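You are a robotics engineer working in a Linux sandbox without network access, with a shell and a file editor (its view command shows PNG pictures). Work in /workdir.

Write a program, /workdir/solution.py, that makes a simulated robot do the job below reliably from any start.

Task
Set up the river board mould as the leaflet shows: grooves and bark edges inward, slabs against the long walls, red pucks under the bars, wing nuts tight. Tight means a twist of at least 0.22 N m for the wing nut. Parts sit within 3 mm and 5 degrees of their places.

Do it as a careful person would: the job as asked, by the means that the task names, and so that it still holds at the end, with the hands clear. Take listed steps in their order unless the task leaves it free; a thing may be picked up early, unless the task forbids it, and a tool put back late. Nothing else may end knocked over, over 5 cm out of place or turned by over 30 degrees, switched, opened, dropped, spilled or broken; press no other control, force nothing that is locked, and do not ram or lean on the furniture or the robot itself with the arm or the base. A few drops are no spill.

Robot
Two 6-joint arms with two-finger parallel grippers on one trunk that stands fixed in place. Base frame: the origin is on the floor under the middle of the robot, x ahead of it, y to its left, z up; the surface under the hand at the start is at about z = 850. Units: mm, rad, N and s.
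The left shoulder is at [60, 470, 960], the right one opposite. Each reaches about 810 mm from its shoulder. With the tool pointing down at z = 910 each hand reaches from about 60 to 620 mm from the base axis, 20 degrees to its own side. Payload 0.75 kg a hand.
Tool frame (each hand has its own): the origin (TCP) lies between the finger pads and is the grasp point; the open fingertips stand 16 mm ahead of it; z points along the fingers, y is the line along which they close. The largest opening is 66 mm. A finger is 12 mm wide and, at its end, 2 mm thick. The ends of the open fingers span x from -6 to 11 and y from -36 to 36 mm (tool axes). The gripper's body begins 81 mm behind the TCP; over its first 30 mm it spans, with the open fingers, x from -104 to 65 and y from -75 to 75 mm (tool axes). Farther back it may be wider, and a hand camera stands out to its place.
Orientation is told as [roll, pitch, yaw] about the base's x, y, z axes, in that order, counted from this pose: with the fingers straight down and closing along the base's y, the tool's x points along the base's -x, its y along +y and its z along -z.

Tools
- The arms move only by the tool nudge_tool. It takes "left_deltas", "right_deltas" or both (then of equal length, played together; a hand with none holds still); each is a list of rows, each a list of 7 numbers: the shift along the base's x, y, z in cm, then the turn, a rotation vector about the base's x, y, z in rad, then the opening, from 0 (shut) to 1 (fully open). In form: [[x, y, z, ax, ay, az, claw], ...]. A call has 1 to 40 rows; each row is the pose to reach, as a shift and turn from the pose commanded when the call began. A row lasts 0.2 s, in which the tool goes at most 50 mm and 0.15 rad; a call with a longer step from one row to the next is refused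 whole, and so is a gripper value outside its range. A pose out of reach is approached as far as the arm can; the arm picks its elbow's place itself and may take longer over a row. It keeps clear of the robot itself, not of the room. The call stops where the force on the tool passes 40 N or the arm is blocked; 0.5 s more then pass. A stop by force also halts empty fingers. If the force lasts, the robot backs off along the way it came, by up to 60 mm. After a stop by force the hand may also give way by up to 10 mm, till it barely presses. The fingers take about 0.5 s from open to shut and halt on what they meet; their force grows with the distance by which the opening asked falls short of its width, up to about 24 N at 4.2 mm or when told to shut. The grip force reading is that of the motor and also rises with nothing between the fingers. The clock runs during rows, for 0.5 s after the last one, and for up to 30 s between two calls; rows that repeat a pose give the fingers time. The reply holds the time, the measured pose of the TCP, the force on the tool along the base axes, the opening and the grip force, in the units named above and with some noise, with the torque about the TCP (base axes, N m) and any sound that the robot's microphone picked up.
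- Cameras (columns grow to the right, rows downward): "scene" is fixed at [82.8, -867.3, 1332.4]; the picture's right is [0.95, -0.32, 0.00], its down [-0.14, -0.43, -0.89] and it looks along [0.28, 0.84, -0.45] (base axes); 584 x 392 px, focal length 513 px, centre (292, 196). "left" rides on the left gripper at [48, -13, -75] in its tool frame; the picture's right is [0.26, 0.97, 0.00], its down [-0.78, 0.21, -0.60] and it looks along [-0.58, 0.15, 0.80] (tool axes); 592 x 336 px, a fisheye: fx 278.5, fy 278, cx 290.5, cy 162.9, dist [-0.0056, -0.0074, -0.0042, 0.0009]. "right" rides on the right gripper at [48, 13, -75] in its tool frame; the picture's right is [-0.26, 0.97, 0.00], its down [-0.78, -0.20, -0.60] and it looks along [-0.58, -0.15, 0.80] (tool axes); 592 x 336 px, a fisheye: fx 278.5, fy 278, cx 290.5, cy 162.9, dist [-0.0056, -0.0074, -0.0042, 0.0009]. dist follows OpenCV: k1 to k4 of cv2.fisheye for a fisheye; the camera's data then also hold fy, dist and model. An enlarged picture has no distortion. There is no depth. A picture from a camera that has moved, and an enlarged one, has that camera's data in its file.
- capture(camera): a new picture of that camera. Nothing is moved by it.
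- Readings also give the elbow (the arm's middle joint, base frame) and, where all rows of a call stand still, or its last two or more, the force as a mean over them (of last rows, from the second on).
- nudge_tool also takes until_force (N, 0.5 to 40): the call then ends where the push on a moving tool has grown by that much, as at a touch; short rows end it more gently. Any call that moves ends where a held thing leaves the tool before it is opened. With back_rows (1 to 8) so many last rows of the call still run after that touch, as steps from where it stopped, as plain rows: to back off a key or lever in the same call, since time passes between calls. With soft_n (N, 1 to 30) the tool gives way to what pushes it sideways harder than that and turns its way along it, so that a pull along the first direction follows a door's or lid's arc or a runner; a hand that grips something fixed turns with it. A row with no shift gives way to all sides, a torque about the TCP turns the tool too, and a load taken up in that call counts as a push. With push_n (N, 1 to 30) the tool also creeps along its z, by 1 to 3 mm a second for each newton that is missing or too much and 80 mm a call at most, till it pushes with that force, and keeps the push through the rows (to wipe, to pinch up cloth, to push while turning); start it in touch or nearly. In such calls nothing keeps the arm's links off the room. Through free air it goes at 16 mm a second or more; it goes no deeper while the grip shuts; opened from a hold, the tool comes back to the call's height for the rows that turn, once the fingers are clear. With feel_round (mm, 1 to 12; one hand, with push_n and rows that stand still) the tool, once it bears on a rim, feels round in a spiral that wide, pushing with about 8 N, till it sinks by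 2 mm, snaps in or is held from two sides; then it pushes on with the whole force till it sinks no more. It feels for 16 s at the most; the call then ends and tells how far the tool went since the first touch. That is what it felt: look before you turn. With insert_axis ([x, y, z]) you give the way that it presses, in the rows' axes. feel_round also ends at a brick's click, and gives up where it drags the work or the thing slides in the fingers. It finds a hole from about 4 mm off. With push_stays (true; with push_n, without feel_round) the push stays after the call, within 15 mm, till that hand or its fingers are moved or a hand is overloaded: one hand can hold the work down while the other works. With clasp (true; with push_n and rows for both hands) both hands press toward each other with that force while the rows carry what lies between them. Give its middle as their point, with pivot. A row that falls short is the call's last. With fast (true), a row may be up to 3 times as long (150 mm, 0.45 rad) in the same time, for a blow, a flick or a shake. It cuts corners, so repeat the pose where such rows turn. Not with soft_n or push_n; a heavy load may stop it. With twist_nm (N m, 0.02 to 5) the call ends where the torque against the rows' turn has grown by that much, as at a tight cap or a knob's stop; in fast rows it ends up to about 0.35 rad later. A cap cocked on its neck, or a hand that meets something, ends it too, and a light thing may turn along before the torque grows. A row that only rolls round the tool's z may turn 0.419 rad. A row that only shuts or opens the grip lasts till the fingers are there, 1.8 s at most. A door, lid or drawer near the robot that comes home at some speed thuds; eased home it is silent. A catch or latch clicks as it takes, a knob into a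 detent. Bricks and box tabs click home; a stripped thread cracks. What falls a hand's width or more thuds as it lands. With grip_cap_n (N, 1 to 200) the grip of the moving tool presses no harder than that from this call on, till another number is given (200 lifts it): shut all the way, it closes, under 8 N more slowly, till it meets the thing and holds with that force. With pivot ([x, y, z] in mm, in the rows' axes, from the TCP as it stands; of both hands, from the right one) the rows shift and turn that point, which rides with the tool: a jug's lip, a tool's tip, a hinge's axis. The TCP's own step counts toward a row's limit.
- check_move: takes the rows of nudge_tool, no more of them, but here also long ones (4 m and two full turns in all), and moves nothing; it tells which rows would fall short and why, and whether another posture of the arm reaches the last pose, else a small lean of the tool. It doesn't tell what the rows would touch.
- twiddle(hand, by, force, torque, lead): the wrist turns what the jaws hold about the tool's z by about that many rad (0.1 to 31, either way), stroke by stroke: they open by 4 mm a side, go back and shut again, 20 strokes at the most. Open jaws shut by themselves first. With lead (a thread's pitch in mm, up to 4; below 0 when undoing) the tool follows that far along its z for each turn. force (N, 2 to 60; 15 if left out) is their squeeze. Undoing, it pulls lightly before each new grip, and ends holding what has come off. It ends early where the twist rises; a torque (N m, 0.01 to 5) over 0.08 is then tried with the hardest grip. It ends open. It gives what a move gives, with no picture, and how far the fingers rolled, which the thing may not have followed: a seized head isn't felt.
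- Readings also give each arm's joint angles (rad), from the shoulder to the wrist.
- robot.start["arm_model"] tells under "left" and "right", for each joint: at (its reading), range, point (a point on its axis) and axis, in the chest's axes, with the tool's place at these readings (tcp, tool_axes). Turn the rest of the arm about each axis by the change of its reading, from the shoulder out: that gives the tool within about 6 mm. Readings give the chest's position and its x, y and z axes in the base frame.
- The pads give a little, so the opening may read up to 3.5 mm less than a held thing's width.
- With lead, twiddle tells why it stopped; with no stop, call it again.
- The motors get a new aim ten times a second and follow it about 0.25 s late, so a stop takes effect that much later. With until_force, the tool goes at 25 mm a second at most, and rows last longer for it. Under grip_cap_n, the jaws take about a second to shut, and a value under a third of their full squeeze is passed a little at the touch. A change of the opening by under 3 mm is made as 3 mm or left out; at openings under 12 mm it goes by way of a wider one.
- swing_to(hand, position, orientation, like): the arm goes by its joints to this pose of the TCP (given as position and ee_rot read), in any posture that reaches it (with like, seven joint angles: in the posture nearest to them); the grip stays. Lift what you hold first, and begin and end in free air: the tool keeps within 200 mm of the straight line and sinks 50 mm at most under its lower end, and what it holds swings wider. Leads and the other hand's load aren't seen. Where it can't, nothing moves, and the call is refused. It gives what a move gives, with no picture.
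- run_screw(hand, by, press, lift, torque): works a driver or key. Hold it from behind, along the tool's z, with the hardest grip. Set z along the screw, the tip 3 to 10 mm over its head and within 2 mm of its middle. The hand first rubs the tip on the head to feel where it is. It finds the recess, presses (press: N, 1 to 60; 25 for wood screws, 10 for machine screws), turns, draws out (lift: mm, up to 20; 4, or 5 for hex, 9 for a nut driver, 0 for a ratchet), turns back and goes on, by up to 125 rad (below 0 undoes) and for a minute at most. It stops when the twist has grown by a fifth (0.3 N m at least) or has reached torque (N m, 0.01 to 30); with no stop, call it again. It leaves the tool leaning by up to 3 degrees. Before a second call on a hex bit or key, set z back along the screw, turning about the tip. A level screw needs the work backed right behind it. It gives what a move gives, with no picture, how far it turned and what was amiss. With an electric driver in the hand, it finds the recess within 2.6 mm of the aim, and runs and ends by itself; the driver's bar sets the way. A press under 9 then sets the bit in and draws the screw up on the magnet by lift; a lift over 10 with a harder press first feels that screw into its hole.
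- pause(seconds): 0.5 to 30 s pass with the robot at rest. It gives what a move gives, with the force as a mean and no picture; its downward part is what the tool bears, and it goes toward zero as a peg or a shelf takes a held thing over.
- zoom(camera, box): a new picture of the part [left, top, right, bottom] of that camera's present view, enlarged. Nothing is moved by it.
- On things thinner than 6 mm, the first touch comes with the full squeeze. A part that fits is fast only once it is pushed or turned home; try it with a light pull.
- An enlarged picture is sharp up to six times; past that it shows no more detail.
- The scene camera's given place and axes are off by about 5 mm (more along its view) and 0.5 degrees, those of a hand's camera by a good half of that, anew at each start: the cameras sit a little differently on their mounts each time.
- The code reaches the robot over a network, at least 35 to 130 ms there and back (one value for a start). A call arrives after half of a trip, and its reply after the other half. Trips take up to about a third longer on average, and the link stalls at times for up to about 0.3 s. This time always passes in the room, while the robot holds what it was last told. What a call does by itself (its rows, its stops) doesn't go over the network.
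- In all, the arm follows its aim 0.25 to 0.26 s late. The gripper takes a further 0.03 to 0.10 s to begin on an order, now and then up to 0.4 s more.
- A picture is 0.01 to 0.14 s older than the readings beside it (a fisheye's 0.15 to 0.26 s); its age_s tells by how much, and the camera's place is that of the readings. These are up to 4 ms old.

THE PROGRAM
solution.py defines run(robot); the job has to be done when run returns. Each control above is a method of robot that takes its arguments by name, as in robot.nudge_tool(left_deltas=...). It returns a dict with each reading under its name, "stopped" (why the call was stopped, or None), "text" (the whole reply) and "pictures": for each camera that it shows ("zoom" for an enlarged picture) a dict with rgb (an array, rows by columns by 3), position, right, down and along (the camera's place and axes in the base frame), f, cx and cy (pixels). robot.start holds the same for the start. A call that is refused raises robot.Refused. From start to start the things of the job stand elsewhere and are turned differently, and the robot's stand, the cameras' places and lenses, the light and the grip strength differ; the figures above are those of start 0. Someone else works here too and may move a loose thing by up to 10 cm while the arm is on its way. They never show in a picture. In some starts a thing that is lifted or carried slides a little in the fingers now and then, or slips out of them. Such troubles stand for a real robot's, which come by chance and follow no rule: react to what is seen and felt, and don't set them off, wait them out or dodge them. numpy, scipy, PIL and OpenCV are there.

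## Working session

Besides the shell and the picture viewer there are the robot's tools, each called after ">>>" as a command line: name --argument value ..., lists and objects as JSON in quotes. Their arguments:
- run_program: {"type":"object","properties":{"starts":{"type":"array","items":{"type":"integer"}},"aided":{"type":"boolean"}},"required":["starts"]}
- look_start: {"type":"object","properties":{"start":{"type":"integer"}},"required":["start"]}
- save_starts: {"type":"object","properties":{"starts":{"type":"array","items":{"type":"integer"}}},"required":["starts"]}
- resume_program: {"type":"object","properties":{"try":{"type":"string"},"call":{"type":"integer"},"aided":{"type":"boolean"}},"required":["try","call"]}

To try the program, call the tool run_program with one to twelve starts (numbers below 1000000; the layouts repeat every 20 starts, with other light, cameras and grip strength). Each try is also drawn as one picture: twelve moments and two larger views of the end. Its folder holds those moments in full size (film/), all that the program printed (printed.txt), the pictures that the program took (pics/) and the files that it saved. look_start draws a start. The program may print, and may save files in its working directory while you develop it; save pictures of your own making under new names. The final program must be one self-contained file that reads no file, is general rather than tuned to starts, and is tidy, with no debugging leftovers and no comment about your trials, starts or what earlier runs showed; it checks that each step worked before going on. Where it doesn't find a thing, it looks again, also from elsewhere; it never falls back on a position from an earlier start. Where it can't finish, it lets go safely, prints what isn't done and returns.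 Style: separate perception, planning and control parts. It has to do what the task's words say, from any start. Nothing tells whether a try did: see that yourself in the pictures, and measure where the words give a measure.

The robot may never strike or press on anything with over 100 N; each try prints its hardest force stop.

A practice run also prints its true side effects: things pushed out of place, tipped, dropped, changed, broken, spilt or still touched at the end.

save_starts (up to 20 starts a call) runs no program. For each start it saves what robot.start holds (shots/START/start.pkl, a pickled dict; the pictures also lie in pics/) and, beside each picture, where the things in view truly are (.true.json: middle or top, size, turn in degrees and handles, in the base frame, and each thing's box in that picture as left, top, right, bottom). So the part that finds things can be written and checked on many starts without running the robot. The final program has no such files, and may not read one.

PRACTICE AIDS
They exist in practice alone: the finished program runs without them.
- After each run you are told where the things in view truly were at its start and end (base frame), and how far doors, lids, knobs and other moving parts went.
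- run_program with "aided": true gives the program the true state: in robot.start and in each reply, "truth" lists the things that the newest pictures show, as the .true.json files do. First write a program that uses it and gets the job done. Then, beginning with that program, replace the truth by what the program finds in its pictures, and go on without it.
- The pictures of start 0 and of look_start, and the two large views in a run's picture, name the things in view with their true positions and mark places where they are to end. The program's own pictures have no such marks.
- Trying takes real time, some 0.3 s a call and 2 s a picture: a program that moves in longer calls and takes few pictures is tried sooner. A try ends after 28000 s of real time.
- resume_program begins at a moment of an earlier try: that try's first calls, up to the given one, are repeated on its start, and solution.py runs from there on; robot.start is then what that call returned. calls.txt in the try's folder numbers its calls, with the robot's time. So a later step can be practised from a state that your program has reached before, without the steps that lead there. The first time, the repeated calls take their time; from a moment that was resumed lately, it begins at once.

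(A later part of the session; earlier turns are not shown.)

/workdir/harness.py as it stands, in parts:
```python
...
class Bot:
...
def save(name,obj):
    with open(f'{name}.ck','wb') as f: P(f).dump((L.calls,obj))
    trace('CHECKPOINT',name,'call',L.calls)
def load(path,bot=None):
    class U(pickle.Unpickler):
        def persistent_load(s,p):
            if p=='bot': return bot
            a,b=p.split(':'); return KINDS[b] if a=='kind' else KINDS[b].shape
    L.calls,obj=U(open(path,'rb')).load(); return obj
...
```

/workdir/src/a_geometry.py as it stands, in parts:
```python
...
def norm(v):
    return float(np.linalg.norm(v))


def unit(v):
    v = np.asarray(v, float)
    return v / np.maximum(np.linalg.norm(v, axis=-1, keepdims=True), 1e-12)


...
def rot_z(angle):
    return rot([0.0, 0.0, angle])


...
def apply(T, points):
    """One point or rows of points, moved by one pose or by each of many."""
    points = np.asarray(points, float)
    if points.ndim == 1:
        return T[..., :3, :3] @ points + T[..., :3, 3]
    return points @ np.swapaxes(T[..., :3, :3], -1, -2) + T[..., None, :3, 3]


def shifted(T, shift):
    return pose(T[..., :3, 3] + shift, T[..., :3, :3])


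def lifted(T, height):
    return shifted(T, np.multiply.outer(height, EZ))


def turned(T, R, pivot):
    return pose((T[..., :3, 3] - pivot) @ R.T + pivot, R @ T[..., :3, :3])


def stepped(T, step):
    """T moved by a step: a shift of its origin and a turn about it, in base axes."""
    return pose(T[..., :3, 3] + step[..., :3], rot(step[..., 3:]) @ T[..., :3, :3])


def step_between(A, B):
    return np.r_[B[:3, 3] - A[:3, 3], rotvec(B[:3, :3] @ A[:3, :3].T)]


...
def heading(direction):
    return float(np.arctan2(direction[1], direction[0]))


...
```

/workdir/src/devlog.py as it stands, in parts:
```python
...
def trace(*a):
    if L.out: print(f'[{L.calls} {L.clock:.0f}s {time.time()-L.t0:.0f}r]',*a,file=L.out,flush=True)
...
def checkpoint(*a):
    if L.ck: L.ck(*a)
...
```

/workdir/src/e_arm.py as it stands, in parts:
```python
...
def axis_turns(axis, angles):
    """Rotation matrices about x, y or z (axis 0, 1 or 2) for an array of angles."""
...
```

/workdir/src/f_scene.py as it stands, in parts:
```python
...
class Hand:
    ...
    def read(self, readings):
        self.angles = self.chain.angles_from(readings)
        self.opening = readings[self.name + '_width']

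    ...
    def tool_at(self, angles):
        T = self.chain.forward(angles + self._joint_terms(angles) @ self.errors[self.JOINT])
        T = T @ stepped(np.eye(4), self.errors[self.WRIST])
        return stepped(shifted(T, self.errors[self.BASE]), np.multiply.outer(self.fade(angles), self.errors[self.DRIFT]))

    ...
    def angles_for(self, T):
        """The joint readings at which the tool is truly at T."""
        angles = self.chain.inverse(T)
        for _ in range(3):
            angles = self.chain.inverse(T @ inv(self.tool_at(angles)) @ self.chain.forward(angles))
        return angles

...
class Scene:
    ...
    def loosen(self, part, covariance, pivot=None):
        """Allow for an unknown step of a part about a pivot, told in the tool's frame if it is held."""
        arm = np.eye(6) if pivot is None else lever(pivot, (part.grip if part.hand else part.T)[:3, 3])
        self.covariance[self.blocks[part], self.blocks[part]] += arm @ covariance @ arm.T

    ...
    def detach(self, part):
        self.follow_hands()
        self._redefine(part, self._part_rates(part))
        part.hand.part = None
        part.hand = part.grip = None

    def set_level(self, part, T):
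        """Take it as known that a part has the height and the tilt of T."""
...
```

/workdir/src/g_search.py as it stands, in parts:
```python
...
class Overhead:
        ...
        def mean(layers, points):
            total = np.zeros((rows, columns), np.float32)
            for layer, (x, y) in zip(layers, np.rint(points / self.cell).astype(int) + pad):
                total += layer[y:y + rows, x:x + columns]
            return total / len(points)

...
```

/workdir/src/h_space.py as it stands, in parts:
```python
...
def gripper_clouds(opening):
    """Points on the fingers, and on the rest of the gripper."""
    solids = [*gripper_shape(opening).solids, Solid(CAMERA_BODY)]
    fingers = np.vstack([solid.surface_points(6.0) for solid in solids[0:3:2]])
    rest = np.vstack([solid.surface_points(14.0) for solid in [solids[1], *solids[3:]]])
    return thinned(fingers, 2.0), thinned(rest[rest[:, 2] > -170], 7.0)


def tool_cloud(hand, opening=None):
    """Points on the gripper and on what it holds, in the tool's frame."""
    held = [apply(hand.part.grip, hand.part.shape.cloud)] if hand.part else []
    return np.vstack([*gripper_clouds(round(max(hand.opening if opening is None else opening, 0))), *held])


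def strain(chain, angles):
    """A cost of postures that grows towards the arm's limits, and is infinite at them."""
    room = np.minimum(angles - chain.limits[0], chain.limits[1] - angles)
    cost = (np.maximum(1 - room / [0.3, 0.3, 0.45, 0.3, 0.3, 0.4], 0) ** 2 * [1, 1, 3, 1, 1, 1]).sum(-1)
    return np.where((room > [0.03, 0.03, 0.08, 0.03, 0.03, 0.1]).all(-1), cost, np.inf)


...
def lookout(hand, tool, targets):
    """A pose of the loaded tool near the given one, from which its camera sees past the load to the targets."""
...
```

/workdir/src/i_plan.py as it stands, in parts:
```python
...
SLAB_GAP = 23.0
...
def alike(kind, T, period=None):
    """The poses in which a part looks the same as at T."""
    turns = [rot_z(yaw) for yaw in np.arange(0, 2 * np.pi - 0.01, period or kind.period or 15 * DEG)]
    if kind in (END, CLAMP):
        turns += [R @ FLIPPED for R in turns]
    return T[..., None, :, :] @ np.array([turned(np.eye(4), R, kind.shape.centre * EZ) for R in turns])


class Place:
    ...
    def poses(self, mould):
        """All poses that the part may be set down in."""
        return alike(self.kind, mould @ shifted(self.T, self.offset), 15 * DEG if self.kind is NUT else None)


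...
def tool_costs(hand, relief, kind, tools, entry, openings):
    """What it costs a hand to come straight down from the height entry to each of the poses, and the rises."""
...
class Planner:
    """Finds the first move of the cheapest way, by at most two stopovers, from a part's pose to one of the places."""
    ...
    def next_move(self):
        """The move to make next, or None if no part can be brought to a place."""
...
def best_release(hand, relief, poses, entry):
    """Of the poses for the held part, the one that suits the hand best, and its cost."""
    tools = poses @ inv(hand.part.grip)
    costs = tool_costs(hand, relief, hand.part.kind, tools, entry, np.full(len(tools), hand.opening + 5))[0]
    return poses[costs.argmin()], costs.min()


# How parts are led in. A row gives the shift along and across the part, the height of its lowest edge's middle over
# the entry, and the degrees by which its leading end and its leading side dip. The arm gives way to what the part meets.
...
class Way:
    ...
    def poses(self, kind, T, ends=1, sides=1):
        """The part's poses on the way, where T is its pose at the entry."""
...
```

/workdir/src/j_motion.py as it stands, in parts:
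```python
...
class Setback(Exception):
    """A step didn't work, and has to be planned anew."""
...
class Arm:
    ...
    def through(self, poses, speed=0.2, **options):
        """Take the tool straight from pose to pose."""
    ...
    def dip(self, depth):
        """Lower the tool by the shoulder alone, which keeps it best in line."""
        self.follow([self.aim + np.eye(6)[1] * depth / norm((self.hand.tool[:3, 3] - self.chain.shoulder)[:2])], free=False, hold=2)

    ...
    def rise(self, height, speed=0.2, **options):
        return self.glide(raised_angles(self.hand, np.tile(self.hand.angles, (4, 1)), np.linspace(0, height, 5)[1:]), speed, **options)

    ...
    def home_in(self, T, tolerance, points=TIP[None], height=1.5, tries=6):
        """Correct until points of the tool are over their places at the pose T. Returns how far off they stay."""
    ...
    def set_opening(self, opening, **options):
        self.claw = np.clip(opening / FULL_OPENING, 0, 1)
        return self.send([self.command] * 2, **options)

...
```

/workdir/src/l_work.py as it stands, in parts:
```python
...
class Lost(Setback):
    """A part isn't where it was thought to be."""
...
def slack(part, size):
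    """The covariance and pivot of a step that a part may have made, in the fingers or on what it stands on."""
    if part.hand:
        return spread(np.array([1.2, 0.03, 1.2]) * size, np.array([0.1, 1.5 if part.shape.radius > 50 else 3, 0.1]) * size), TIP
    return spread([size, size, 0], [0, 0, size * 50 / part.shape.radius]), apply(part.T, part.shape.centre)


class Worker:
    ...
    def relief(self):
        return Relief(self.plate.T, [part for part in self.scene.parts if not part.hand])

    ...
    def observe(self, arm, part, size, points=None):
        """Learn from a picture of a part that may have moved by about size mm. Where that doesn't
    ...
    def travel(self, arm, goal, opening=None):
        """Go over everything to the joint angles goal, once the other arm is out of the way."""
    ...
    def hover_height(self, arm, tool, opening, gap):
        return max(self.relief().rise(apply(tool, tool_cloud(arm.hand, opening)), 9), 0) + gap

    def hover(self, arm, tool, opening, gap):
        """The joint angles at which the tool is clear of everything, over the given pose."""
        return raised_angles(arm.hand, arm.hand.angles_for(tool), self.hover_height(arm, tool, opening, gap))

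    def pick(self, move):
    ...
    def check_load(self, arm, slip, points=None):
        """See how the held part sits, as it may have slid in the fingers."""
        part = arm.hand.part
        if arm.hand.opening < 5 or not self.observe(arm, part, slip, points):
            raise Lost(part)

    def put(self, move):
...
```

```bash
cd /workdir && cat src/j_motion.py src/k_survey.py src/l_work.py
```

```text
from i_plan import *
# ======================================================================================
# Control 1: moving one arm and taking its pictures
# ======================================================================================

DEAD_BAND = np.array([3.0, 17.0, 4.0, 3.0, 6.0, 3.0]) * 1e-3
SLACK = np.array([0.6, 1.0, 1.0, 1.5, 1.5, 2.0]) * 1e-3
OWN_SAG = np.array([0.0, 2.8, 1.5, 0.0, 7.0, 0.0]) * 1e-3
COMPLIANCE = np.array([8.5, 8.5, 5.0, 15.0, 27.0, 27.0]) * 1e-3
MOST_ROWS = 40


class Setback(Exception):
    """A step didn't work, and has to be planned anew."""


def row_lengths(chain, path):
    """The steps along a path of joint angles, as shares of what one row may do."""
    poses = chain.forward(np.array(path))
    turns = Rotation.from_matrix(poses[1:, :3, :3] @ np.swapaxes(poses[:-1, :3, :3], 1, 2)).magnitude()
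    return np.maximum(np.linalg.norm(np.diff(poses[:, :3, 3], axis=0), axis=1) / 50, turns / 0.15)


def paced(chain, path, speed):
    """Rows of joint angles along a path, easing in and out. Speed is the share of a row's limit."""
    travelled = np.r_[0, np.cumsum(row_lengths(chain, path) + 1e-6)]
    for count in itertools.count(1):
        pace = np.minimum(np.minimum(np.arange(count), np.arange(count)[::-1]) + 1, 3)
        if pace.max() / pace.sum() * travelled[-1] <= speed:
            stations = np.cumsum(pace) / pace.sum() * travelled[-1]
            return np.array([np.interp(stations, travelled, column) for column in path.T]).T


class Arm:
    """The joints rest anywhere within a dead band round their command, so the command leads
    each joint by the band on the side that it is to move to. It also makes up for a load that it bears."""

    def __init__(self, robot, scene, hand):
        self.robot, self.scene, self.hand, self.chain = robot, scene, hand, hand.chain
        self.bias, self.claw, self.bearing, self.reply, self.parked = np.zeros(6), 1.0, False, robot.start, False
        self.resync()

    def offsets(self, angles):
        """By how much the command has to differ from the angles at which the arm is to rest."""
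        return self.bias - self.hand.own_torques(angles) * OWN_SAG - self.hand.load_torques(angles) * COMPLIANCE * self.bearing

    def resync(self):
        """Guess the command from where the arm rests."""
        self.aim, self.side, self.doubt = self.hand.angles, np.zeros(6), 0.005 ** 2
        self.command = self.aim + self.offsets(self.aim)

    def take(self, reply):
        self.reply = reply
        for hand in self.scene.hands:
            hand.read(reply)
        self.scene.follow_hands()
        return reply['stopped']

    def send(self, commands, **options):
        """Play commanded joint angles as rows. Returns whether a stop that the options ask for came."""
        self.parked, path = False, np.array([self.command, *commands])
        poses = self.chain.forward(path)
        poses = [poses[0]] + [blend(A, B, share) for A, B, length in zip(poses, poses[1:], row_lengths(self.chain, path))
                              for share in np.linspace(0, 1, int(length * 1.03) + 2)[1:]]
        for first in range(0, len(poses) - 1, MOST_ROWS):
            deltas = [[*(step_between(poses[first], T) * np.repeat([0.1, 1], 3)).tolist(), float(self.claw)]
                      for T in poses[first + 1:first + 1 + MOST_ROWS]]
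            if self.take(self.robot.nudge_tool(**{self.hand.name + '_deltas': deltas}, **options)):
                self.resync()
                if not options:
                    raise Setback(self.reply['stopped'])
                return True
        self.command = path[-1]
        record(self)
        return False

    def follow(self, rows, free=True, hold=1, **options):
        """Lead the joints through rows of wanted angles. A free move teaches the arm its bias and
        ends in the middle of the dead band, where nothing creeps. Other moves go on from the last aim."""
        rows = np.array(rows)
        turning = start = self.hand.angles if free else self.aim
        offsets, leads = self.offsets(rows), []
        for row in rows:
            moving = np.abs(row - turning) > SLACK
            self.side, turning = np.where(moving, np.sign(row - turning), self.side), np.where(moving, row, turning)
            leads.append(DEAD_BAND * self.side)
        commands = list(rows + offsets + leads)
        if self.send(commands + commands[-1:] * hold + [commands[-1] - 0.8 * leads[-1]] * free, **options):
            return True
        self.aim = rows[-1]
        if free:
            self.doubt += (0.003 * norm(rows[-1] - start)) ** 2 + 0.001 ** 2
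            gain = self.doubt / (self.doubt + 0.003 ** 2)
            learned = gain * (rows[-1] - self.hand.angles)
            self.bias, self.doubt = self.bias + learned, self.doubt * (1 - gain)
            self.aim, self.side = rows[-1] - learned + 0.2 * leads[-1], np.zeros(6)
        return False

    def glide(self, path, speed=0.7, **options):
        """Go along a path of joint angles."""
        path = [self.hand.angles if options.get('free', True) else self.aim, *path]
        dense = np.vstack([np.linspace(a, b, int(norm(b - a) / 0.05) + 2)[:-1] for a, b in zip(path, path[1:])] + path[-1:])
        return self.follow(paced(self.chain, dense, speed), **options)

    def through(self, poses, speed=0.2, **options):
        """Take the tool straight from pose to pose."""
        path, start = [], self.hand.tool if options.get('free', True) else self.hand.tool_at(self.aim)
        for T in poses:
            step = step_between(start, T)
            path += list(stepped(start, np.linspace(0, 1, int(norm(step * np.repeat([1, 150], 3)) / 15) + 2)[1:, None] * step))
            start = T
        return self.glide(self.reachable(np.array(path)), speed, **options)

    def dip(self, depth):
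        """Lower the tool by the shoulder alone, which keeps it best in line."""
        self.follow([self.aim + np.eye(6)[1] * depth / norm((self.hand.tool[:3, 3] - self.chain.shoulder)[:2])], free=False, hold=2)

    def relax(self):
        """Stop pressing on what the tool touches."""
        self.aim, self.side = self.hand.angles, np.zeros(6)
        self.follow([self.aim], free=False)

    def reachable(self, T):
        """Joint angles for tool poses, kept within the joints' ranges."""
        return np.clip(self.hand.angles + wrap(self.hand.angles_for(T) - self.hand.angles), *self.chain.limits)

    def rise(self, height, speed=0.2, **options):
        return self.glide(raised_angles(self.hand, np.tile(self.hand.angles, (4, 1)), np.linspace(0, height, 5)[1:]), speed, **options)

    def misses(self, T, points):
        """How far points of the tool are from where they would be with the tool at T."""
        return apply(T, points) - apply(self.hand.tool, points)

    def home_in(self, T, tolerance, points=TIP[None], height=1.5, tries=6):
        """Correct until points of the tool are over their places at the pose T. Returns how far off they stay."""
        for attempt in range(tries + 1):
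            misses, turn = self.misses(T, points), norm(step_between(self.hand.tool, T)[3:])
            trace('      home', attempt, misses.ravel(), round(turn / DEG, 1))
            off, slack = np.linalg.norm(misses[:, :2], axis=1).max(), 1 + attempt / tries / 2
            if attempt == tries or (off < tolerance * slack and np.abs(misses[:, 2]).max() < height * slack and turn < 1.2 * DEG * slack):
                return off
            self.follow([self.reachable(T)])

    def set_opening(self, opening, **options):
        self.claw = np.clip(opening / FULL_OPENING, 0, 1)
        return self.send([self.command] * 2, **options)

    def shoot_wide(self):
        return Shot(self.hand, self.robot.zoom(camera=self.hand.name, box=[100, 0, 492, 220])['pictures']['zoom'])

    def shoot(self, points, least=130):
        """An enlarged picture that shows these points, at least so many pixels to each side."""
        lens, local = self.hand.lens, apply(inv(self.hand.tool @ self.hand.mount), np.atleast_2d(points))
        off_axis = np.arctan2(np.linalg.norm(local[:, :2], axis=1), local[:, 2])
        size = np.array(lens['rgb'].shape[1::-1])
        pixels = np.clip(unit(local[:, :2]) * off_axis[:, None] * lens['f'] + [lens['cx'], lens['cy']],
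                         [size[0] * 0.15, 0], [size[0] * 0.85, size[1]])
        middle = (pixels.min(0) + pixels.max(0)) / 2
        half = np.maximum(np.ptp(pixels, axis=0) / 2 + 10, least)
        box = np.r_[np.maximum(middle - half, 0), np.minimum(middle + half, size)]
        reply = self.robot.zoom(camera=self.hand.name, box=box.tolist())
        return Shot(self.hand, reply['pictures']['zoom'])

    @property
    def parking(self):
        return self.chain.inverse(pose(self.chain.shoulder * [1, 1.02, 1] + [200, 0, 140], TOOL_DOWN))

    def park(self):
        self.glide([self.parking])
        self.parked = True
from j_motion import *
# ======================================================================================
# Control 2: the first look round
# ======================================================================================

FIRST_LOOKS = [(400, -40, 0), (400, -20, 80), (470, -120, 0), (400, 60, 30), (330, -100, -30)]
BOARD_LOOKS = {'right': [(130, 190, 300, 45), (300, 140, 300, 0), (420, 150, 260, 0), (430, 10, 260, 0), (400, 30, 280, -70),
                         (270, -20, 320, 0)],
               'left': [(0, 0, 320, 0), (-20, 20, 300, -80), (-60, 190, 300, -50), (-270, 170, 320, 0), (-240, 0, 320, 0),
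                        (-350, 60, 320, -80), (-460, -20, 320, 0), (-480, 170, 320, 0), (-600, 60, 320, 0), (-560, 80, 320, 75)]}
SEARCH_ORDER = [LONG, CLAMP, WALNUT_SLAB, ASH_SLAB, PUCK, END, WASHER, NUT]


class Survey:
    def __init__(self, scene, arms):
        self.scene, self.arms, self.shots = scene, arms, []
        self.plate = None

    def look(self, arm, target, distance, yaw):
        arm.glide(viewpoints(arm.hand, target, distance, yaw * DEG)[:1], hold=2)
        self.shots.append(arm.shoot_wide())
        learn(self.scene, self.shots[-1], [], fingers=True)

    def refreshed(self):
        return [shot.refresh() for shot in self.shots]

    def settle_on_plate(self, shots):
        for shot in shots:
            if len(Edges(shot.refresh(), [self.plate])) > 120:
                self.scene.accept(self.scene.fit(shot, wide=True), trust=False)
                learn(self.scene, shot)

    def run(self):
        left, right = self.arms
        left.park()
        for count, (x, y, yaw) in enumerate(FIRST_LOOKS, 1):
            self.look(right, np.array([x, y, TABLE_Z + 20]), 320, yaw)
            if count >= 3:
                score, T = find_plate(self.refreshed())
                trace('plate', score, T[:3, 3], heading(T[:3, 0]) / DEG)
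                if score > 0.5:
                    break
        self.plate = self.scene.add(Part(BASE_PLATE, T), spread([25, 25, 0.02], [0.02, 0.02, 5]))
        self.settle_on_plate(self.shots)
        for arm in (right, left):
            for x, y, distance, yaw in BOARD_LOOKS[arm.hand.name]:
                self.look(arm, apply(self.plate.T, (x, y, -10)), distance, yaw)
                self.settle_on_plate(self.shots[-1:])
            arm.park()
        self.find_parts()

    def find_parts(self):
        board = self.plate.at[2] - PLATE_HEIGHT
        for kind in SEARCH_ORDER:
            xs, ys = ((-720, 490), (-110, 260)) if kind is END else BOARD
            region = apply(self.plate.T, box_corners(xs, ys, (0,)))
            for body in seek(kind, self.refreshed(), region, [board + h for h in kind.heights], list(self.scene.parts), kind.count):
                part = Part(kind, body.T)
                self.scene.add(part, resting_spread(part))
            if kind in (ASH_SLAB, WASHER):
                for shot in self.shots:
                    learn(self.scene, shot)
from k_survey import *
# ======================================================================================
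# Control 3: looking, travelling, picking up and putting down
# ======================================================================================


class Lost(Setback):
    """A part isn't where it was thought to be."""

    def __init__(self, part):
        super().__init__(f'lost a {part.name}')
        self.part = part


def squared_up(grip, point, closing):
    """A part's pose in the tool's frame once the pads have turned it square and centred it."""
    closing, point = grip[:3, :3] @ closing, apply(grip, point)
    return shifted(turned(grip, rot_between(closing, EY * np.sign(closing[1])), point), -EY * point[1])


def slack(part, size):
    """The covariance and pivot of a step that a part may have made, in the fingers or on what it stands on."""
    if part.hand:
        return spread(np.array([1.2, 0.03, 1.2]) * size, np.array([0.1, 1.5 if part.shape.radius > 50 else 3, 0.1]) * size), TIP
    return spread([size, size, 0], [0, 0, size * 50 / part.shape.radius]), apply(part.T, part.shape.centre)


class Worker:
    def __init__(self, scene, arms, plate):
        self.scene, self.arms, self.plate = scene, {arm.hand: arm for arm in arms}, plate

    def relief(self):
        return Relief(self.plate.T, [part for part in self.scene.parts if not part.hand])

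    def _fitted(self, shot, part):
        """A fit without the other parts that the shot doesn't bear out, and the support of each."""
        fit = self.scene.fit(shot, fingers=shot.opening > 5, wide=True)
        supports = {p: evenly_supported(fit, twin) for p, twin in fit.twins.items() if fit.support(twin)[1] >= 12}
        astray = [p for p, support in supports.items() if support < 0.25 and p is not part]
        if astray:
            fit = self.scene.fit(shot, [p for p in fit.twins if p not in astray], shot.opening > 5, True)
        trace('   fit', shot.hand.name, np.round(fit.support(), 2), fit.strayed()[:6] * [1, 1, 1, 57, 57, 57], [f'{p.name} {s:.2f}' for p, s in supports.items()])
        return fit, evenly_supported(fit, fit.twins[part]) if part in fit.twins else 0.0

    def observe(self, arm, part, size, points=None):
        """Learn from a picture of a part that may have moved by about size mm. Where that doesn't
        fit, wider steps are tried, and turns in the fingers. Returns whether the part was seen."""
        corners = apply(part.T, part.shape.corners)
        shot = arm.shoot(corners if points is None else np.vstack([corners, points]), 110)
        before, grip, was, best = self.scene.catch_up(shot), part.grip, part.T, None
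        swings = np.array([7, -7, 14, -14] if part.hand else []) * (1 if part.shape.radius > 50 else 2)
        for size, swing in [(size, 0), (4, 0), *((4, swing) for swing in swings)]:
            self.scene.covariance = before.copy()
            part.grip = turned(grip, rot(EY * swing * DEG), TIP) if part.hand else None
            self.scene.loosen(part, *slack(part, size))
            if size > 3:
                self.scene.loosen_hand(arm.hand, spread(0.8, 0.2))
            fit, support = self._fitted(shot, part)
            if best is None or support > best[1] + 0.1:
                best = fit, support, self.scene.covariance, part.grip
            if best[1] > (0.55 if swing or size > 3 else 0.66):
                break
        fit, support, self.scene.covariance, part.grip = best
        self.scene.follow_hands()
        if support > 0.4:
            self.scene.accept(fit)
            trace('   saw', part.name, round(support, 2), step_between(was, part.T) * [1, 1, 1, 57, 57, 57])
        snapshot(shot.refresh(), self.scene.parts + shot.screens, 'see')
        return support > 0.4

    def travel(self, arm, goal, opening=None):
        """Go over everything to the joint angles goal, once the other arm is out of the way."""
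        relief = self.relief()
        for other in self.arms.values():
            if other is not arm and not other.parked:
                self.park(other)
        arm.claw = arm.claw if opening is None else opening / FULL_OPENING
        arm.glide(route(arm.hand, relief, goal, tool_cloud(arm.hand, opening)), 0.55 if arm.hand.part else 0.75, hold=2)

    def park(self, arm):
        arm.glide(route(arm.hand, self.relief(), arm.parking, tool_cloud(arm.hand)))
        arm.parked = True

    def hover_height(self, arm, tool, opening, gap):
        return max(self.relief().rise(apply(tool, tool_cloud(arm.hand, opening)), 9), 0) + gap

    def hover(self, arm, tool, opening, gap):
        """The joint angles at which the tool is clear of everything, over the given pose."""
        return raised_angles(arm.hand, arm.hand.angles_for(tool), self.hover_height(arm, tool, opening, gap))

    def pick(self, move):
        arm, hand, part = self.arms[move.hand], move.hand, move.part
        small = part.shape.radius < 50
        self.travel(arm, self.hover(arm, part.T @ move.grasp, move.opening, 22), move.opening)
        expected = part.T
        if not self.observe(arm, part, 0.7):
            raise Lost(part)
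        if norm(step_between(expected, part.T) * np.repeat([1, part.shape.radius * bool(part.kind.period)], 3)) > 6:
            raise Setback('the part lies otherwise than planned for')
        tool = part.T @ turned(move.grasp, rot_z(0 if part.kind.period else -step_between(expected, part.T)[5]), np.zeros(3))
        height = self.hover_height(arm, tool, move.opening, 12)
        arm.home_in(hand.tool_at(self.hover(arm, tool, move.opening, 12)), 2.5, height=7, tries=4)
        arm.through([lifted(tool, 1)])
        if arm.misses(tool, TIP)[2] < -9:
            raise Setback('the fingers are blocked')
        arm.home_in(tool, 1.2 if small else 2.0, height=1.5 if small else 2.5, tries=5)
        if part.kind is WASHER and self.relief().rise(apply(tool, gripper_clouds(round(move.opening))[0]), 0) > -1:
            arm.dip(3)
        skew = np.arcsin(min(norm(np.cross(part.T[:3, :3] @ move.closing, hand.tool[:3, 1])), 1)) / DEG
        arm.set_opening(0)
        trace('   shut', hand.opening, move.width, 'skew', round(skew, 1))
        if abs(hand.opening - move.width + 0.5) > 3.5:
            arm.set_opening(move.opening)
            self.scene.loosen(part, *slack(part, 3))
            raise Setback('the fingers missed')
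        self.scene.attach(part, hand, squared_up(inv(hand.tool) @ part.T, move.point, move.closing))
        self.scene.loosen(part, spread([1 + skew / 15, 0.4, 1 + skew / 6], [1.5 if small else 0.4, 1 + skew / 10, 1.5 if small else 0.4]), TIP)
        arm.bearing = True
        arm.rise(height + 10)
        self.check_load(arm, 1)

    def check_load(self, arm, slip, points=None):
        """See how the held part sits, as it may have slid in the fingers."""
        part = arm.hand.part
        if arm.hand.opening < 5 or not self.observe(arm, part, slip, points):
            raise Lost(part)

    def put(self, move):
        arm, hand, part, place = self.arms[move.hand], move.hand, move.part, move.place
        way, entry = WAYS[part.kind], place.entry if place else 10
        T, cost = best_release(hand, self.relief(), place.poses(self.plate.T) if place else alike(part.kind, move.stopover), entry + 5)
        trace('   release cost', cost)
        local = inv(self.plate.T) @ T
        targets = apply(lifted(T, entry), way.keys)
        over = hand.tool_at(self.hover(arm, T @ inv(part.grip), None, 18))
        if place:
            over = lookout(hand, over, targets)
        self.travel(arm, self.hover(arm, over, None, max(0, 18 + self.relief().rise(apply(over, tool_cloud(hand)), 9))))
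        self.check_load(arm, 1, targets)
        checkpoint('over', (self, move, local))
        if place and part.kind is not PUCK:
            self.lead_in(arm, place, local)
        else:
            tool = lifted(self.plate.T @ local, 4) @ inv(part.grip)
            arm.through([hand.tool_at(self.hover(arm, tool, None, 10)), lifted(tool, 3)])
            self.check_load(arm, 0.3)
            arm.home_in(lifted(self.plate.T @ local, 3) @ inv(part.grip), way.tolerance if place else 2.5, apply(part.grip, way.keys), 2, 8)
        self.set_down(arm, local)
        self.let_go(arm, place, local)

    def lowest_sinking(self, arm, T):
        """How far both ends of the held part are below where they would be at the pose T."""
        part = arm.hand.part
        misses = arm.misses(T @ inv(part.grip), apply(part.grip, WAYS[part.kind].keys))
        trace('      misses', misses.ravel())
        return misses[:, 2].min()

    def lead_in(self, arm, place, local):
        """Start the held part into its place."""
        hand, part, way = arm.hand, arm.hand.part, WAYS[arm.hand.part.kind]

        def entry():
            return lifted(self.plate.T @ local, place.entry)

        def tools(signs):
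            return way.poses(part.kind, entry(), *signs) @ inv(part.grip)

        choices = sorted(itertools.product((1, -1), repeat=2), key=lambda signs: strain(hand.chain, hand.angles_for(tools(signs)[0])))
        for attempt in range(5):
            signs = choices[attempt // 2]
            arm.through([hand.tool_at(self.hover(arm, tools(signs)[0], None, 6)), lifted(tools(signs)[0], 2)])
            self.check_load(arm, 0.3)
            arm.home_in(tools(signs)[0], way.tolerance, apply(part.grip, way.keys), tries=8)
            if not way.rows[0, 3]:
                arm.dip(10)
            if way.rows[0, 3] or self.lowest_sinking(arm, entry()) < 3.5:
                arm.through(tools(signs)[1:], 0.06, free=False, hold=2)
            self.check_load(arm, 1)
            if self.lowest_sinking(arm, entry()) > (8 if way.rows[0, 3] else 3):
                return
            arm.relax()
            arm.rise(max(self.lowest_sinking(arm, entry()), 0) + 12)
            self.check_load(arm, 1)
        raise Setback('found no way in')

    def set_down(self, arm, local):
        """Lower the held part till it stands at the pose local in the mould's frame."""
        part, T = arm.hand.part, self.plate.T @ local
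        arm.through([T @ inv(part.grip)], 0.15, free=False)
        arm.bearing = False
        for depth in (0, 3, 6, 9):
            arm.through([lifted(T, -depth - 1) @ inv(part.grip)], 0.1, free=False)
            if self.lowest_sinking(arm, T) > -1.5:
                return
            self.check_load(arm, 1)
        raise Setback('the part does not go down')

    def let_go(self, arm, place, local):
        hand, part = arm.hand, arm.hand.part
        arm.relax()
        self.scene.detach(part)
        self.scene.set_level(part, self.plate.T @ local)
        self.scene.loosen(self.plate, *slack(self.plate, 0.4))
        if place:
            play = WAYS[part.kind].play
            self.scene.fix(part, self.plate, place, part.T if play > 1 else self.plate.T @ local, play)
        arm.set_opening(hand.opening + 7)
        arm.rise(self.hover_height(arm, hand.tool, None, 25))
        if not self.observe(arm, part, 0 if place else 1.5):
            raise Lost(part)
        trace('   placed', step_between(local, inv(self.plate.T) @ part.T) * [1, 1, 1, 57, 57, 57])
```

View /workdir/start0/pics/000_scene.png

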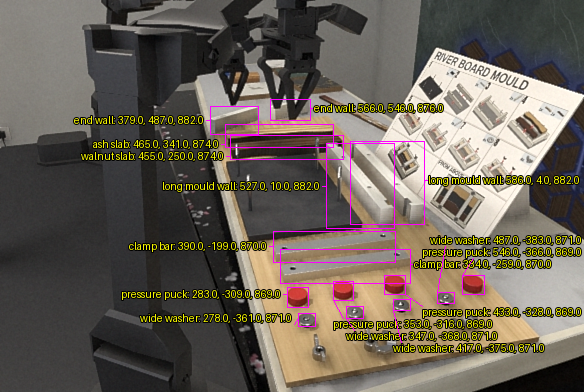

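```bash
cd /workdir && ./lg runs/026_start0 "home [1-9]\| fit " | head -120; ls runs/026_start0
```

```text
runs/026_start0
[41 0s] === move LW left place 2.8 [15. -0. 28.] lean 29
[43 90s] saw LW 0.79 [-0.1 -0.05 -0.01 -0. 0. -0.03]
[43 90s] home 0 [0.85 -0.7 -10.86] 0.2
[45 93s] home 0 [0.61 -0.95 2.08] 0.3
[46 94s] shut 25.1 25.0 skew 16.0
[48 96s] saw LW 0.99 [0.11 -0.82 1.28 -1.65 0.24 -1.22]
[48 96s] release cost 0.3218014038390748
[50 100s] saw LW 0.98 [0.23 -0.72 0.03 -0.02 0.05 0.04]
[50 100s] CHECKPOINT m00over call 50
[52 103s] saw LW 1.0 [-0.01 0.2 0.12 0.03 -0.01 0.]
[52 103s] home 0 [-1.5 2.73 -3.38 -1.8 2.77 -2.99] 0.2
[55 107s] misses [-0.2 -0.87 -0.7 0.04 -0.9 0.2]
[57 113s] saw LW 0.99 [-0.13 -0.68 -0.48 -1.75 0.08 0.05]
[57 113s] misses [-1.08 1.04 8.93 -1.1 0.94 3.08]
[59 117s] misses [-0.76 0.92 0.22 0.21 0.81 -0.68]
[63 122s] saw LW 0.89 [0.14 -0. 0.02 -0. 0.01 -0.05]
[63 122s] placed [-0.01 0.15 0.02 -0.01 -0. -0.05]
[63 122s] CHECKPOINT m00 call 63
[63 122s] === move LW right place 4.6 [-30. -0. 28.] lean 38
[66 132s] saw LW 0.75 [-0.25 -0.04 0.01 -0. -0. -0.02]
[66 132s] home 0 [-0.85 2.81 -8.83] 0.3
[68 135s] home 0 [0.03 0.2 -2.19] 0.2
[69 137s] shut 25.1 25.0 skew 16.0
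[71 138s] saw LW 0.67 [-0.16 1.17 1.23 -1.36 0.21 -0.23]
[71 138s] release cost 0.8727011057156964
[73 142s] saw LW 0.64 [-0.04 -0.09 -0.92 -0.6 0.14 -0.03]
[73 142s] CHECKPOINT m01over call 73
[75 146s] saw LW 0.65 [0.11 -0.15 -0.21 -0.09 -0.04 -0.07]
[75 146s] home 0 [-1.51 1.05 1.89 -2.34 1.15 3.22] 0.8
[79 151s] misses [0.05 -0.13 2.79 0.27 -0.15 3.88]
[81 158s] saw LW 0.69 [0.04 -0.25 -0.66 -1.62 0.14 0.01]
[81 158s] misses [-1.04 0.45 3.97 -0.87 0.49 8.45]
[83 162s] misses [0.53 -0.51 0.2 1.36 -0.59 -0.09]
[87 167s] saw LW 0.95 [-0.45 -0.07 0.03 -0.01 -0.02 -0.12]
[87 167s] placed [-0.14 -0.43 0.03 0.02 -0.01 -0.06]
[87 167s] CHECKPOINT m01 call 87
[87 167s] === move EW left place 0.7 [-0. -0. 20.] lean 15
[90 179s] saw EW 0.89 [-0.27 0.04 0.01 0. -0.11 -0.55]
[90 179s] home 0 [0.19 -1.23 -5.39] 1.0
[91 182s] home 0 [-1.19 -0.01 0.71] 0.4
[92 183s] shut 19.4 20.0 skew 0.4
[94 185s] saw EW 0.86 [-0.63 0.49 -0.68 0.15 -0.35 -0.36]
[94 185s] release cost 0.1694758890451799
[96 194s] saw EW 0.81 [0.19 0.09 0.01 0.02 -0.2 -0.01]
[96 194s] CHECKPOINT m10over call 96
[98 197s] saw EW 0.79 [0.09 0.2 0.01 0.03 -0.13 -0.04]
[98 197s] home 0 [1.44 -0.44 -2.17 1.5 -0.04 -2.59] 0.3
[103 210s] saw EW 0.82 [0.57 0.14 -0.7 -0.08 -0.78 -0.08]
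[103 210s] misses [0.19 1.1 22.3 0.08 0.16 23.93]
[105 213s] misses [0.59 1.9 2.36 0.52 1.23 2.63]
[109 218s] saw EW 0.76 [0.75 -0.84 0.03 0.02 -0.01 0.07]
[109 218s] placed [0.63 0.19 0.03 0. 0.02 0.15]
[109 218s] CHECKPOINT m10 call 109
[109 218s] === move EW left stop 6.1 [-0. 0. 20.] lean 12
[111 225s] saw EW 0.89 [0.09 -0.16 -0.33 -0.03 0.04 -0.17]
[111 225s] home 0 [-1.95 -0.4 -9.4] 0.6
[113 229s] home 0 [0.12 -1.13 -1.7] 0.2
[114 230s] shut 19.4 20.0 skew 0.2
[116 232s] saw EW 0.82 [-1.34 -0.45 -1.27 0.02 -0.16 -0.06]
[116 232s] release cost 0.17037218776432225
[119 245s] saw EW 0.86 [0.42 0.08 -0.74 -0.21 0.03 -0.04]
[119 245s] CHECKPOINT m11over call 119
[121 247s] saw EW 0.86 [0.05 0.21 0.01 -0.03 0.02 0.]
[121 247s] home 0 [-0.87 -1.77 -3.28 0.34 -2.25 -3.04] 0.5
[124 250s] misses [-0.38 0.26 -0.39 -0.6 0.34 -1.09]
[128 255s] saw EW 0.96 [-0.18 -0.86 -0. -0.01 0.01 0.09]
[128 255s] placed [0.48 0.02 -0. -0. -0.01 0.2]
[128 255s] CHECKPOINT m11 call 128
[128 255s] === move EW right place 0.8 [-0. 0. 20.] lean 15
[131 266s] saw EW 0.89 [0.72 0.96 -0.07 0. -0. -0.06]
[131 266s] home 0 [6.97 -0.16 -9.96] 0.3
[133 269s] home 0 [-0.62 0.42 0.29] 0.1
[134 271s] shut 19.4 20.0 skew 0.1
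[136 273s] saw EW 0.73 [0.22 0.66 -1.18 0.33 -0.22 -0.1]
[136 273s] release cost 0.16911128225935076
[138 280s] saw EW 0.65 [3.66 -0.3 -1.88 1.13 0.17 -0.2]
[138 280s] CHECKPOINT m12over call 138
[140 284s] saw EW 0.87 [-0.27 0.03 -0.1 0.03 -0.15 0.08]
[140 284s] home 0 [-0.37 -0.46 -5.12 -0.41 -0.64 -6.09] 0.7
calls.txt
film
film.png
log.txt
m00.ck
m00over.ck
m01.ck
m01over.ck
m10.ck
m10over.ck
m11.ck
m11over.ck
m12over.ck
pics
printed.txt
rec.txt
snap
solution.py
```

```bash
cd /workdir && python3 - <<'E'
import re
p='src/i_plan.py'; s=open(p).read()
i=s.index('# How parts are led in.')
s=s[:i]+'''def steep_poses(hand, point, leans):
    """Poses of the tool with its tip at a point, leaning towards the shoulder and rolled every way."""
    turns, leans = (a.ravel() for a in np.meshgrid(np.arange(-165, 166, 15) * DEG, leans))
    R = rot_z(heading(point - hand.chain.shoulder)) @ axis_turns(1, -leans) @ axis_turns(2, turns) @ TOOL_DOWN
    return pose(point - R @ TIP, R)


def slab_gaps(mould, slab):
    """How far the two ends of a slab's sawn edge are from its long wall."""
    ends = apply(inv(mould @ slab.place.T) @ slab.T, [(x * SLAB_LENGTH / 2, -SLAB_BACK, 0) for x in (-1, 1)])
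    return ends[:, 1] + SLAB_BACK


def plan_push(hands, relief, mould, slab):
    """The hand, its pose in the river and the way to go, to push a slab against its long wall."""
    gaps, widths = slab_gaps(mould, slab), ASH_WIDTHS if slab.kind is ASH_SLAB else WALNUT_WIDTHS
    x = 70 * (gaps[1] - gaps[0]) / max(gaps.sum(), 1.0) + (-4 if slab.kind is ASH_SLAB else -2)
    bark = np.interp(x, np.linspace(-SLAB_LENGTH / 2, SLAB_LENGTH / 2, len(widths)), widths) - SLAB_BACK
    direction, options = -(mould @ slab.place.T)[:3, 1], []
    for hand, away in itertools.product(hands, (9, 13, 17)):
        tools = steep_poses(hand, apply(slab.T, (x, bark + away, SLAB_HEIGHT - 11)), np.arange(0, 41, 5) * DEG)
        costs, lifts = tool_costs(hand, relief, slab.kind, tools, 40, np.zeros(len(tools)))
        costs += strain(hand.chain, hand.angles_for(shifted(tools, direction * (gaps.mean() + away + 5)))) + 0.3 * lifts \\
            + 0.5 * np.abs(np.sin(2 * np.arcsin(np.clip(tools[:, :3, 1] @ direction, -1, 1))))
        options.append((costs.min(), hand, lifted(tools, lifts)[costs.argmin()], away))
    cost, hand, tool, away = min(options, key=lambda option: option[0])
    trace('   push plan', hand.name, cost, away, x, gaps)
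    return (hand, tool, direction, np.interp(x, (-SLAB_LENGTH / 2, SLAB_LENGTH / 2), gaps), away) if np.isfinite(cost) else None


# How parts are led in. A row gives the shift along and across the part, the height of its lowest edge's middle over
# the entry, and the degrees by which its leading end and its leading side dip. The first row is the start, the others
# are steps from there. A level step ends at a touch.
STRAIGHT = [(0, 0, 3, 0, 0)]
INTO_GROOVES = [(-2.5, -3, 6, 1.5, 12), (0, 0, -12, 0, 0), (7, 0, 0, 0, 0), (0, 0, -2, -2, 0), (0, 6.5, 0, 0, 0),
                (0, 0, -7, 0.5, -7), (0, -0.5, -5, 0, -5)]
BETWEEN_WALLS = [(-4, 0, 10, 2.5, 0), (0, 0, -13, 0, 0), (9, 0, 0, 0, 0), (0, 0, -9, -2.5, 0), (-0.5, 0, -8, 0, 0)]
SPIRAL = [(r * np.cos(a), r * np.sin(a), 0) for r, a in zip(np.linspace(1.5, 4.5, 25), np.arange(25) * np.pi / 4)]


class Way:
    """How a kind of part goes into its place: the rows that lead it in, how closely it has to start,
    how far from its middle the points lie that have to meet the mould, and its play once it is in."""

    def __init__(self, kind, rows, tolerance, reach, play):
        self.kind, self.start, self.steps = kind, np.array(rows[0], float), np.array(rows[1:], float)
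        self.tolerance, self.play, self.keys = tolerance, play, np.array([[-reach, 0, 0], [reach, 0, 0]], float)

    def pose(self, T, row, ends=1, sides=1):
        """The part's pose at a row, where T is its pose at the entry."""
        along, size = T[:3, 0] * ends, np.ptp(self.kind.shape.corners, axis=0)
        across = np.cross(EZ, along) * sides
        edge = apply(T, self.kind.shape.centre) - EZ * size[2] / 2 + across * size[1] / 2
        x, y, z, pitch, roll = row
        return shifted(turned(T, rot(np.cross(EZ, along * pitch + across * roll) * DEG), edge), along * x + across * y + EZ * z)


WAYS = {way.kind: way for way in (
    Way(LONG, STRAIGHT, 0.9, STUD_X, 0.4), Way(END, INTO_GROOVES, 1.4, END_WALL[0] / 2, 0.5),
    Way(ASH_SLAB, BETWEEN_WALLS, 2.0, SLAB_LENGTH / 2, 1.5), Way(WALNUT_SLAB, BETWEEN_WALLS, 2.0, SLAB_LENGTH / 2, 1.5),
    Way(PUCK, STRAIGHT, 0.9, 0, 1.2), Way(CLAMP, STRAIGHT, 1.1, STUD_Y, 0.6), Way(WASHER, STRAIGHT, 0.7, 0, 0.4),
    Way(NUT, STRAIGHT, 0.7, 0, 0.3))}
'''
open(p,'w').write(s)

p='src/j_motion.py'; s=open(p).read()
s=s.replace("COMPLIANCE = np.array([8.5, 8.5, 5.0, 15.0, 27.0, 27.0]) * 1e-3","COMPLIANCE = np.array([8.5, 10.0, 5.0, 8.0, 10.0, 10.0]) * 1e-3")
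s=s.replace('''    def relax(self):''','''    def slide(self, direction, most, lag=3.5, first=2.5):
        """Go on in a direction till the tool stays behind its aim, as at a touch. Returns how far the aim went."""
        start, origin = self.hand.tool_at(self.aim), self.hand.tool[:3, 3]
        for way in np.arange(max(first, lag), most + lag + 2.5, 2.5):
            self.through([shifted(start, direction * way)], 0.1, free=False)
            gone = (self.hand.tool[:3, 3] - origin) @ direction
            trace('      slide', way, round(gone, 1))
            if way - gone > lag:
                break
        way = min(way, gone + 1.5)
        self.through([shifted(start, direction * way)], 0.1, free=False)
        return way

    def relax(self):''')
open(p,'w').write(s)

p='src/l_work.py'; s=open(p).read()
s=s.replace("if best is None or support > best[1] + 0.1:","if best is None or support > best[1] + (0.2 if best[1] > 0.4 else 0.1):")
i=s.index('    def put(self, move):')
s=s[:i]+'''    def put(self, place, stopovers=None):
        """Put the held part in its place, or else down in one of the given poses."""
        arm = self.loaded_arm()
        hand, part = arm.hand, arm.hand.part
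        way, entry = WAYS[part.kind], place.entry if place else 10
        T, cost = best_release(hand, self.relief(), place.poses(self.plate.T) if place else alike(part.kind, stopovers).reshape(-1, 4, 4), entry + 5)
        trace('   release cost', cost)
        if not np.isfinite(cost):
            raise Setback('the grip does not suit the place')
        local = inv(self.plate.T) @ T
        targets = apply(lifted(T, entry), way.keys)
        over = hand.tool_at(self.hover(arm, T @ inv(part.grip), None, 18))
        if place:
            over = lookout(hand, over, targets)
        self.travel(arm, self.hover(arm, over, None, max(0, 18 + self.relief().rise(apply(over, tool_cloud(hand)), 9))))
        self.check_load(arm, 1, targets)
        checkpoint('over', (self, place, local))
        if place and part.kind is not PUCK:
            self.lead_in(arm, place, local)
        else:
            tool = lifted(self.plate.T @ local, 4) @ inv(part.grip)
            arm.through([hand.tool_at(self.hover(arm, tool, None, 10)), lifted(tool, 3)])
            self.check_load(arm, 0.3)
            arm.home_in(lifted(self.plate.T @ local, 3) @ inv(part.grip), way.tolerance if place else 2.5, apply(part.grip, way.keys), 2, 8)
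        self.set_down(arm, local)
        self.let_go(arm, place, local)

    def sinking(self, arm, T):
        """How far both ends of the held part are below where they would be at the pose T."""
        part = arm.hand.part
        misses = arm.misses(T @ inv(part.grip), apply(part.grip, WAYS[part.kind].keys))
        trace('      misses', misses.ravel())
        return misses[:, 2].min()

    def lead_in(self, arm, place, local):
        """Start the held part into its place."""
        hand, part, way = arm.hand, arm.hand.part, WAYS[arm.hand.part.kind]

        def entry():
            return lifted(self.plate.T @ local, place.entry)

        def tool(row, signs):
            return way.pose(entry(), row, *signs) @ inv(part.grip)

        choices = sorted(itertools.product((1, -1), repeat=2), key=lambda signs: strain(hand.chain, hand.angles_for(tool(way.start, signs))))
        for attempt in range(5):
            signs = choices[attempt // 2]
            arm.through([hand.tool_at(self.hover(arm, tool(way.start, signs), None, 6)), lifted(tool(way.start, signs), 2)])
            self.check_load(arm, 0.3)
            arm.home_in(tool(way.start, signs), way.tolerance, apply(part.grip, way.keys), tries=8)
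            if len(way.steps):
                self.wedge_in(arm, way, functools.partial(tool, signs=signs))
            else:
                self.peg_in(arm, entry())
            self.scene.loosen(self.plate, *slack(self.plate, 0.7))
            self.check_load(arm, 1)
            if self.sinking(arm, entry()) > (8 if len(way.steps) else 3):
                return
            arm.relax()
            arm.rise(max(self.sinking(arm, entry()), 0) + 12)
            self.check_load(arm, 1)
        raise Setback('found no way in')

    def peg_in(self, arm, entry):
        """Press the held part lightly on the studs, and rub it round on them if it doesn't sink."""
        arm.dip(10)
        if 1.5 < self.sinking(arm, entry) < 4.5:
            arm.dip(4)
        if self.sinking(arm, entry) < 4.5:
            pressed = arm.hand.tool_at(arm.aim)
            arm.through([*shifted(pressed, np.array(SPIRAL)), lifted(pressed, -2)], 0.06, free=False, hold=2)

    def wedge_in(self, arm, way, tool):
        """Dip one corner of the held part into the gap, slide it up to the sides, and level it."""
        row = way.start
        for step in way.steps:
            if step[2:].any():
                row = row + step
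                arm.through([tool(row)], 0.08, free=False)
            else:
                row = row + unit(step) * arm.slide(unit((tool(row + step) - tool(row))[:3, 3]), norm(step))

    def set_down(self, arm, local):
        """Lower the held part straight down to the height of the pose local in the mould's frame, or as
        far as the fingers can go with it."""
        hand, part, T = arm.hand, arm.hand.part, self.plate.T @ local
        T = stepped(T, step_between(T, part.T) * [1, 1, 0, 0, 0, 1])
        fingers = apply(T @ inv(part.grip), gripper_clouds(round(hand.opening + 7))[0])
        T = lifted(T, np.clip(self.relief().rise(fingers, 1.5) + 1, 0, 8))
        arm.through([T @ inv(part.grip)], 0.15, free=False)
        arm.bearing = False
        for depth in (0, 3, 6, 9):
            arm.through([lifted(T, -depth - 1) @ inv(part.grip)], 0.1, free=False)
            if self.sinking(arm, T) > -1.5:
                return
            self.check_load(arm, 1)
            if self.sinking(arm, T) > -1.5:
                return
        raise Setback('the part does not go down')

    def let_go(self, arm, place, local):
        hand, part = arm.hand, arm.hand.part
        arm.relax()
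        self.scene.detach(part)
        self.scene.set_level(part, self.plate.T @ local)
        self.scene.loosen(self.plate, *slack(self.plate, 0.4))
        if place:
            play = WAYS[part.kind].play
            self.scene.fix(part, self.plate, place, part.T if play > 1 else self.plate.T @ local, play)
        arm.set_opening(hand.opening + 7)
        arm.rise(self.hover_height(arm, hand.tool, None, 25))
        if not self.observe(arm, part, 0 if place else 1.5):
            raise Lost(part)
        trace('   placed', step_between(local, inv(self.plate.T) @ part.T) * [1, 1, 1, 57, 57, 57])

    def push(self, slab):
        """Push a slab towards its long wall, with shut fingers at its bark."""
        plan = plan_push(self.scene.hands, self.relief(), self.plate.T, slab)
        if plan is None:
            raise Setback('no hand reaches the bark')
        hand, tool, direction, gap, away = plan
        arm, grip = self.arms[hand], inv(slab.T) @ tool
        self.travel(arm, self.hover(arm, tool, 0, 22), 0)
        if not self.observe(arm, slab, 0.3):
            raise Lost(slab)
        tool = slab.T @ grip
        arm.home_in(hand.tool_at(self.hover(arm, tool, 0, 10)), 2.5, height=7, tries=4)
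        arm.through([tool])
        arm.home_in(tool, 2.5, height=2.5, tries=3)
        origin = hand.tool[:3, 3]
        arm.slide(direction, gap + away + 4, lag=5.5, first=gap + away - 6)
        pushed = (hand.tool[:3, 3] - origin) @ direction
        arm.through([shifted(hand.tool, -4 * direction)])
        arm.rise(self.hover_height(arm, hand.tool, None, 30))
        self.scene.fix(slab, self.plate, slab.place, self.plate.T @ shifted(slab.place.T, slab.place.offset / SLAB_GAP * np.clip(gap + away - 6 - pushed, 0.3, gap)), 1.5)
        self.scene.loosen(self.plate, *slack(self.plate, 0.7))
        if not self.observe(arm, slab, 1):
            raise Lost(slab)
        trace('   pushed', pushed, slab_gaps(self.plate.T, slab))
'''
s=s.replace('''    def _fitted(self''','''    def loaded_arm(self):
        return next((arm for arm in self.arms.values() if arm.hand.part), None)

    def _fitted(self''')
open(p,'w').write(s)
E
cat > drive.py <<'E'
from exp import *
from l_work import *
def drive(w,steps,ks,limit=9):
    sc=w.scene
    for k in ks:
      for i in range(limit):
        places=[q for q in steps[k] if not any(p.place is q for p in sc.parts)]
        if not places: break
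        places=[q for q in places if q.kind is places[0].kind]
        m=Planner(sc,w.plate,places[0].kind,places).next_move()
        trace('=== move',m.part.name,m.hand.name,'place' if m.place else 'stop',round(m.cost,1),m.point,'lean',round(np.arccos(-(m.part.T@m.grasp)[2,2])/DEG))
        L.ck=lambda n,o: save(f'm{k}{i}{n}',(steps,*o))
        w.pick(m); w.put(m.place,m.stopover); save(f'm{k}{i}',(w,steps))
        if k==2 and m.place:
            for _ in range(3):
                if slab_gaps(w.plate.T,m.part).max()>1.5: w.push(m.part)
            save(f'm{k}{i}p',(w,steps))
E
cat > solution.py <<'E'
import sys; sys.path.insert(0,'/workdir')
from drive import *
def run(robot):
    robot=Bot(robot); w,steps=load('/workdir/runs/026_start0/m11.ck',robot)
    drive(w,steps,(1,2,3,4,5))
E
python3 -c "import drive"
```

```text
(no output)
```

>>> resume_program --try "026_start0" --call 128

```text
start 0: the program crashed; ended at 811 s after 312 calls; force stops 0; side effects: rm base is still touched; rm washer1 is still touched; picture: runs/028_start0/film.png
truly, at the start (base frame, mm): long mould wall middle [527.0, 10.0, 882.0], turned -96.0 degrees; end wall middle [379.0, 487.0, 882.0], turned -62.0 degrees; clamp bar middle [390.0, -199.0, 870.0], turned -96.0 degrees; long mould wall middle [586.0, 4.0, 882.0], turned 84.0 degrees; end wall middle [566.0, 546.0, 876.0], turned -59.0 degrees; clamp bar middle [384.0, -259.0, 870.0], turned -96.0 degrees; walnut slab middle [455.0, 250.0, 874.0], turned 174.0 degrees; ash slab middle [465.0, 341.0, 874.0], turned 174.0 degrees; pressure puck middle [283.0, -309.0, 869.0], turned -96.0 degrees; wide washer middle [278.0, -361.0, 871.0], turned -96.0 degrees; pressure puck middle [353.0, -316.0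, 869.0], turned -96.0 degrees; wide washer middle [347.0, -368.0, 871.0], turned -96.0 degrees; pressure puck middle [433.0, -328.0, 869.0], turned 84.0 degrees; wide washer middle [417.0, -375.0, 871.0], turned -96.0 degrees; pressure puck middle [546.0, -366.0, 869.0], turned -24.0 degrees; wide washer middle [487.0, -383.0, 871.0], turned -96.0 degrees
truly, at the end (base frame, mm): long mould wall middle [289.0, 35.0, 899.0], turned -96.0 degrees; end wall middle [391.0, 176.0, 899.0], turned 84.0 degrees; clamp bar middle [370.0, -56.0, 927.0], turned -96.0 degrees; long mould wall middle [465.0, 17.0, 899.0], turned 84.0 degrees; end wall middle [364.0, -124.0, 899.0], turned -96.0 degrees; clamp bar middle [386.0, 105.0, 927.0], turned 84.0 degrees; walnut slab middle [329.0, 32.0, 891.0], turned -96.0 degrees; ash slab middle [425.0, 20.0, 891.0], turned 84.0 degrees; pressure puck middle [423.0, -62.0, 911.0], turned 109.0 degrees; wide washer middle [278.0, -361.0, 871.0], turned -96.0 degrees; pressure puck middle [316.0, -51.0, 911.0], turned 34.0 degrees; wide washer middle [281.0, -50.0, 948.0], turned -9.0 degrees; pressure puck middle [438.0, 97.0, 911.0], turned 173.0 degrees; wide washer middle [417.0, -375.0, 871.0], turned -96.0 degrees; pressure puck middle [332.0, 107.0, 911.0], turned -60.0 degrees; wide washer middle [487.0, -383.0, 871.0], turned -96.0 degrees
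Traceback (most recent call last):
  File "solution.py", line 5, in run
    drive(w,steps,(1,2,3,4,5))
    ~~~~~^^^^^^^^^^^^^^^^^^^^^
  File "/workdir/drive.py", line 13, in drive
    w.pick(m); w.put(m.place,m.stopover); save(f'm{k}{i}',(w,steps))
               ~~~~~^^^^^^^^^^^^^^^^^^^^
  File "/workdir/src/l_work.py", line 149, in put
    self.lead_in(arm, place, local)
    ~~~~~~~~~~~~^^^^^^^^^^^^^^^^^^^
  File "/workdir/src/l_work.py", line 186, in lead_in
    self.check_load(arm, 1)
    ~~~~~~~~~~~~~~~^^^^^^^^
  File "/workdir/src/l_work.py", line 129, in check_load
    raise Lost(part)
l_work.Lost: lost a washer
```

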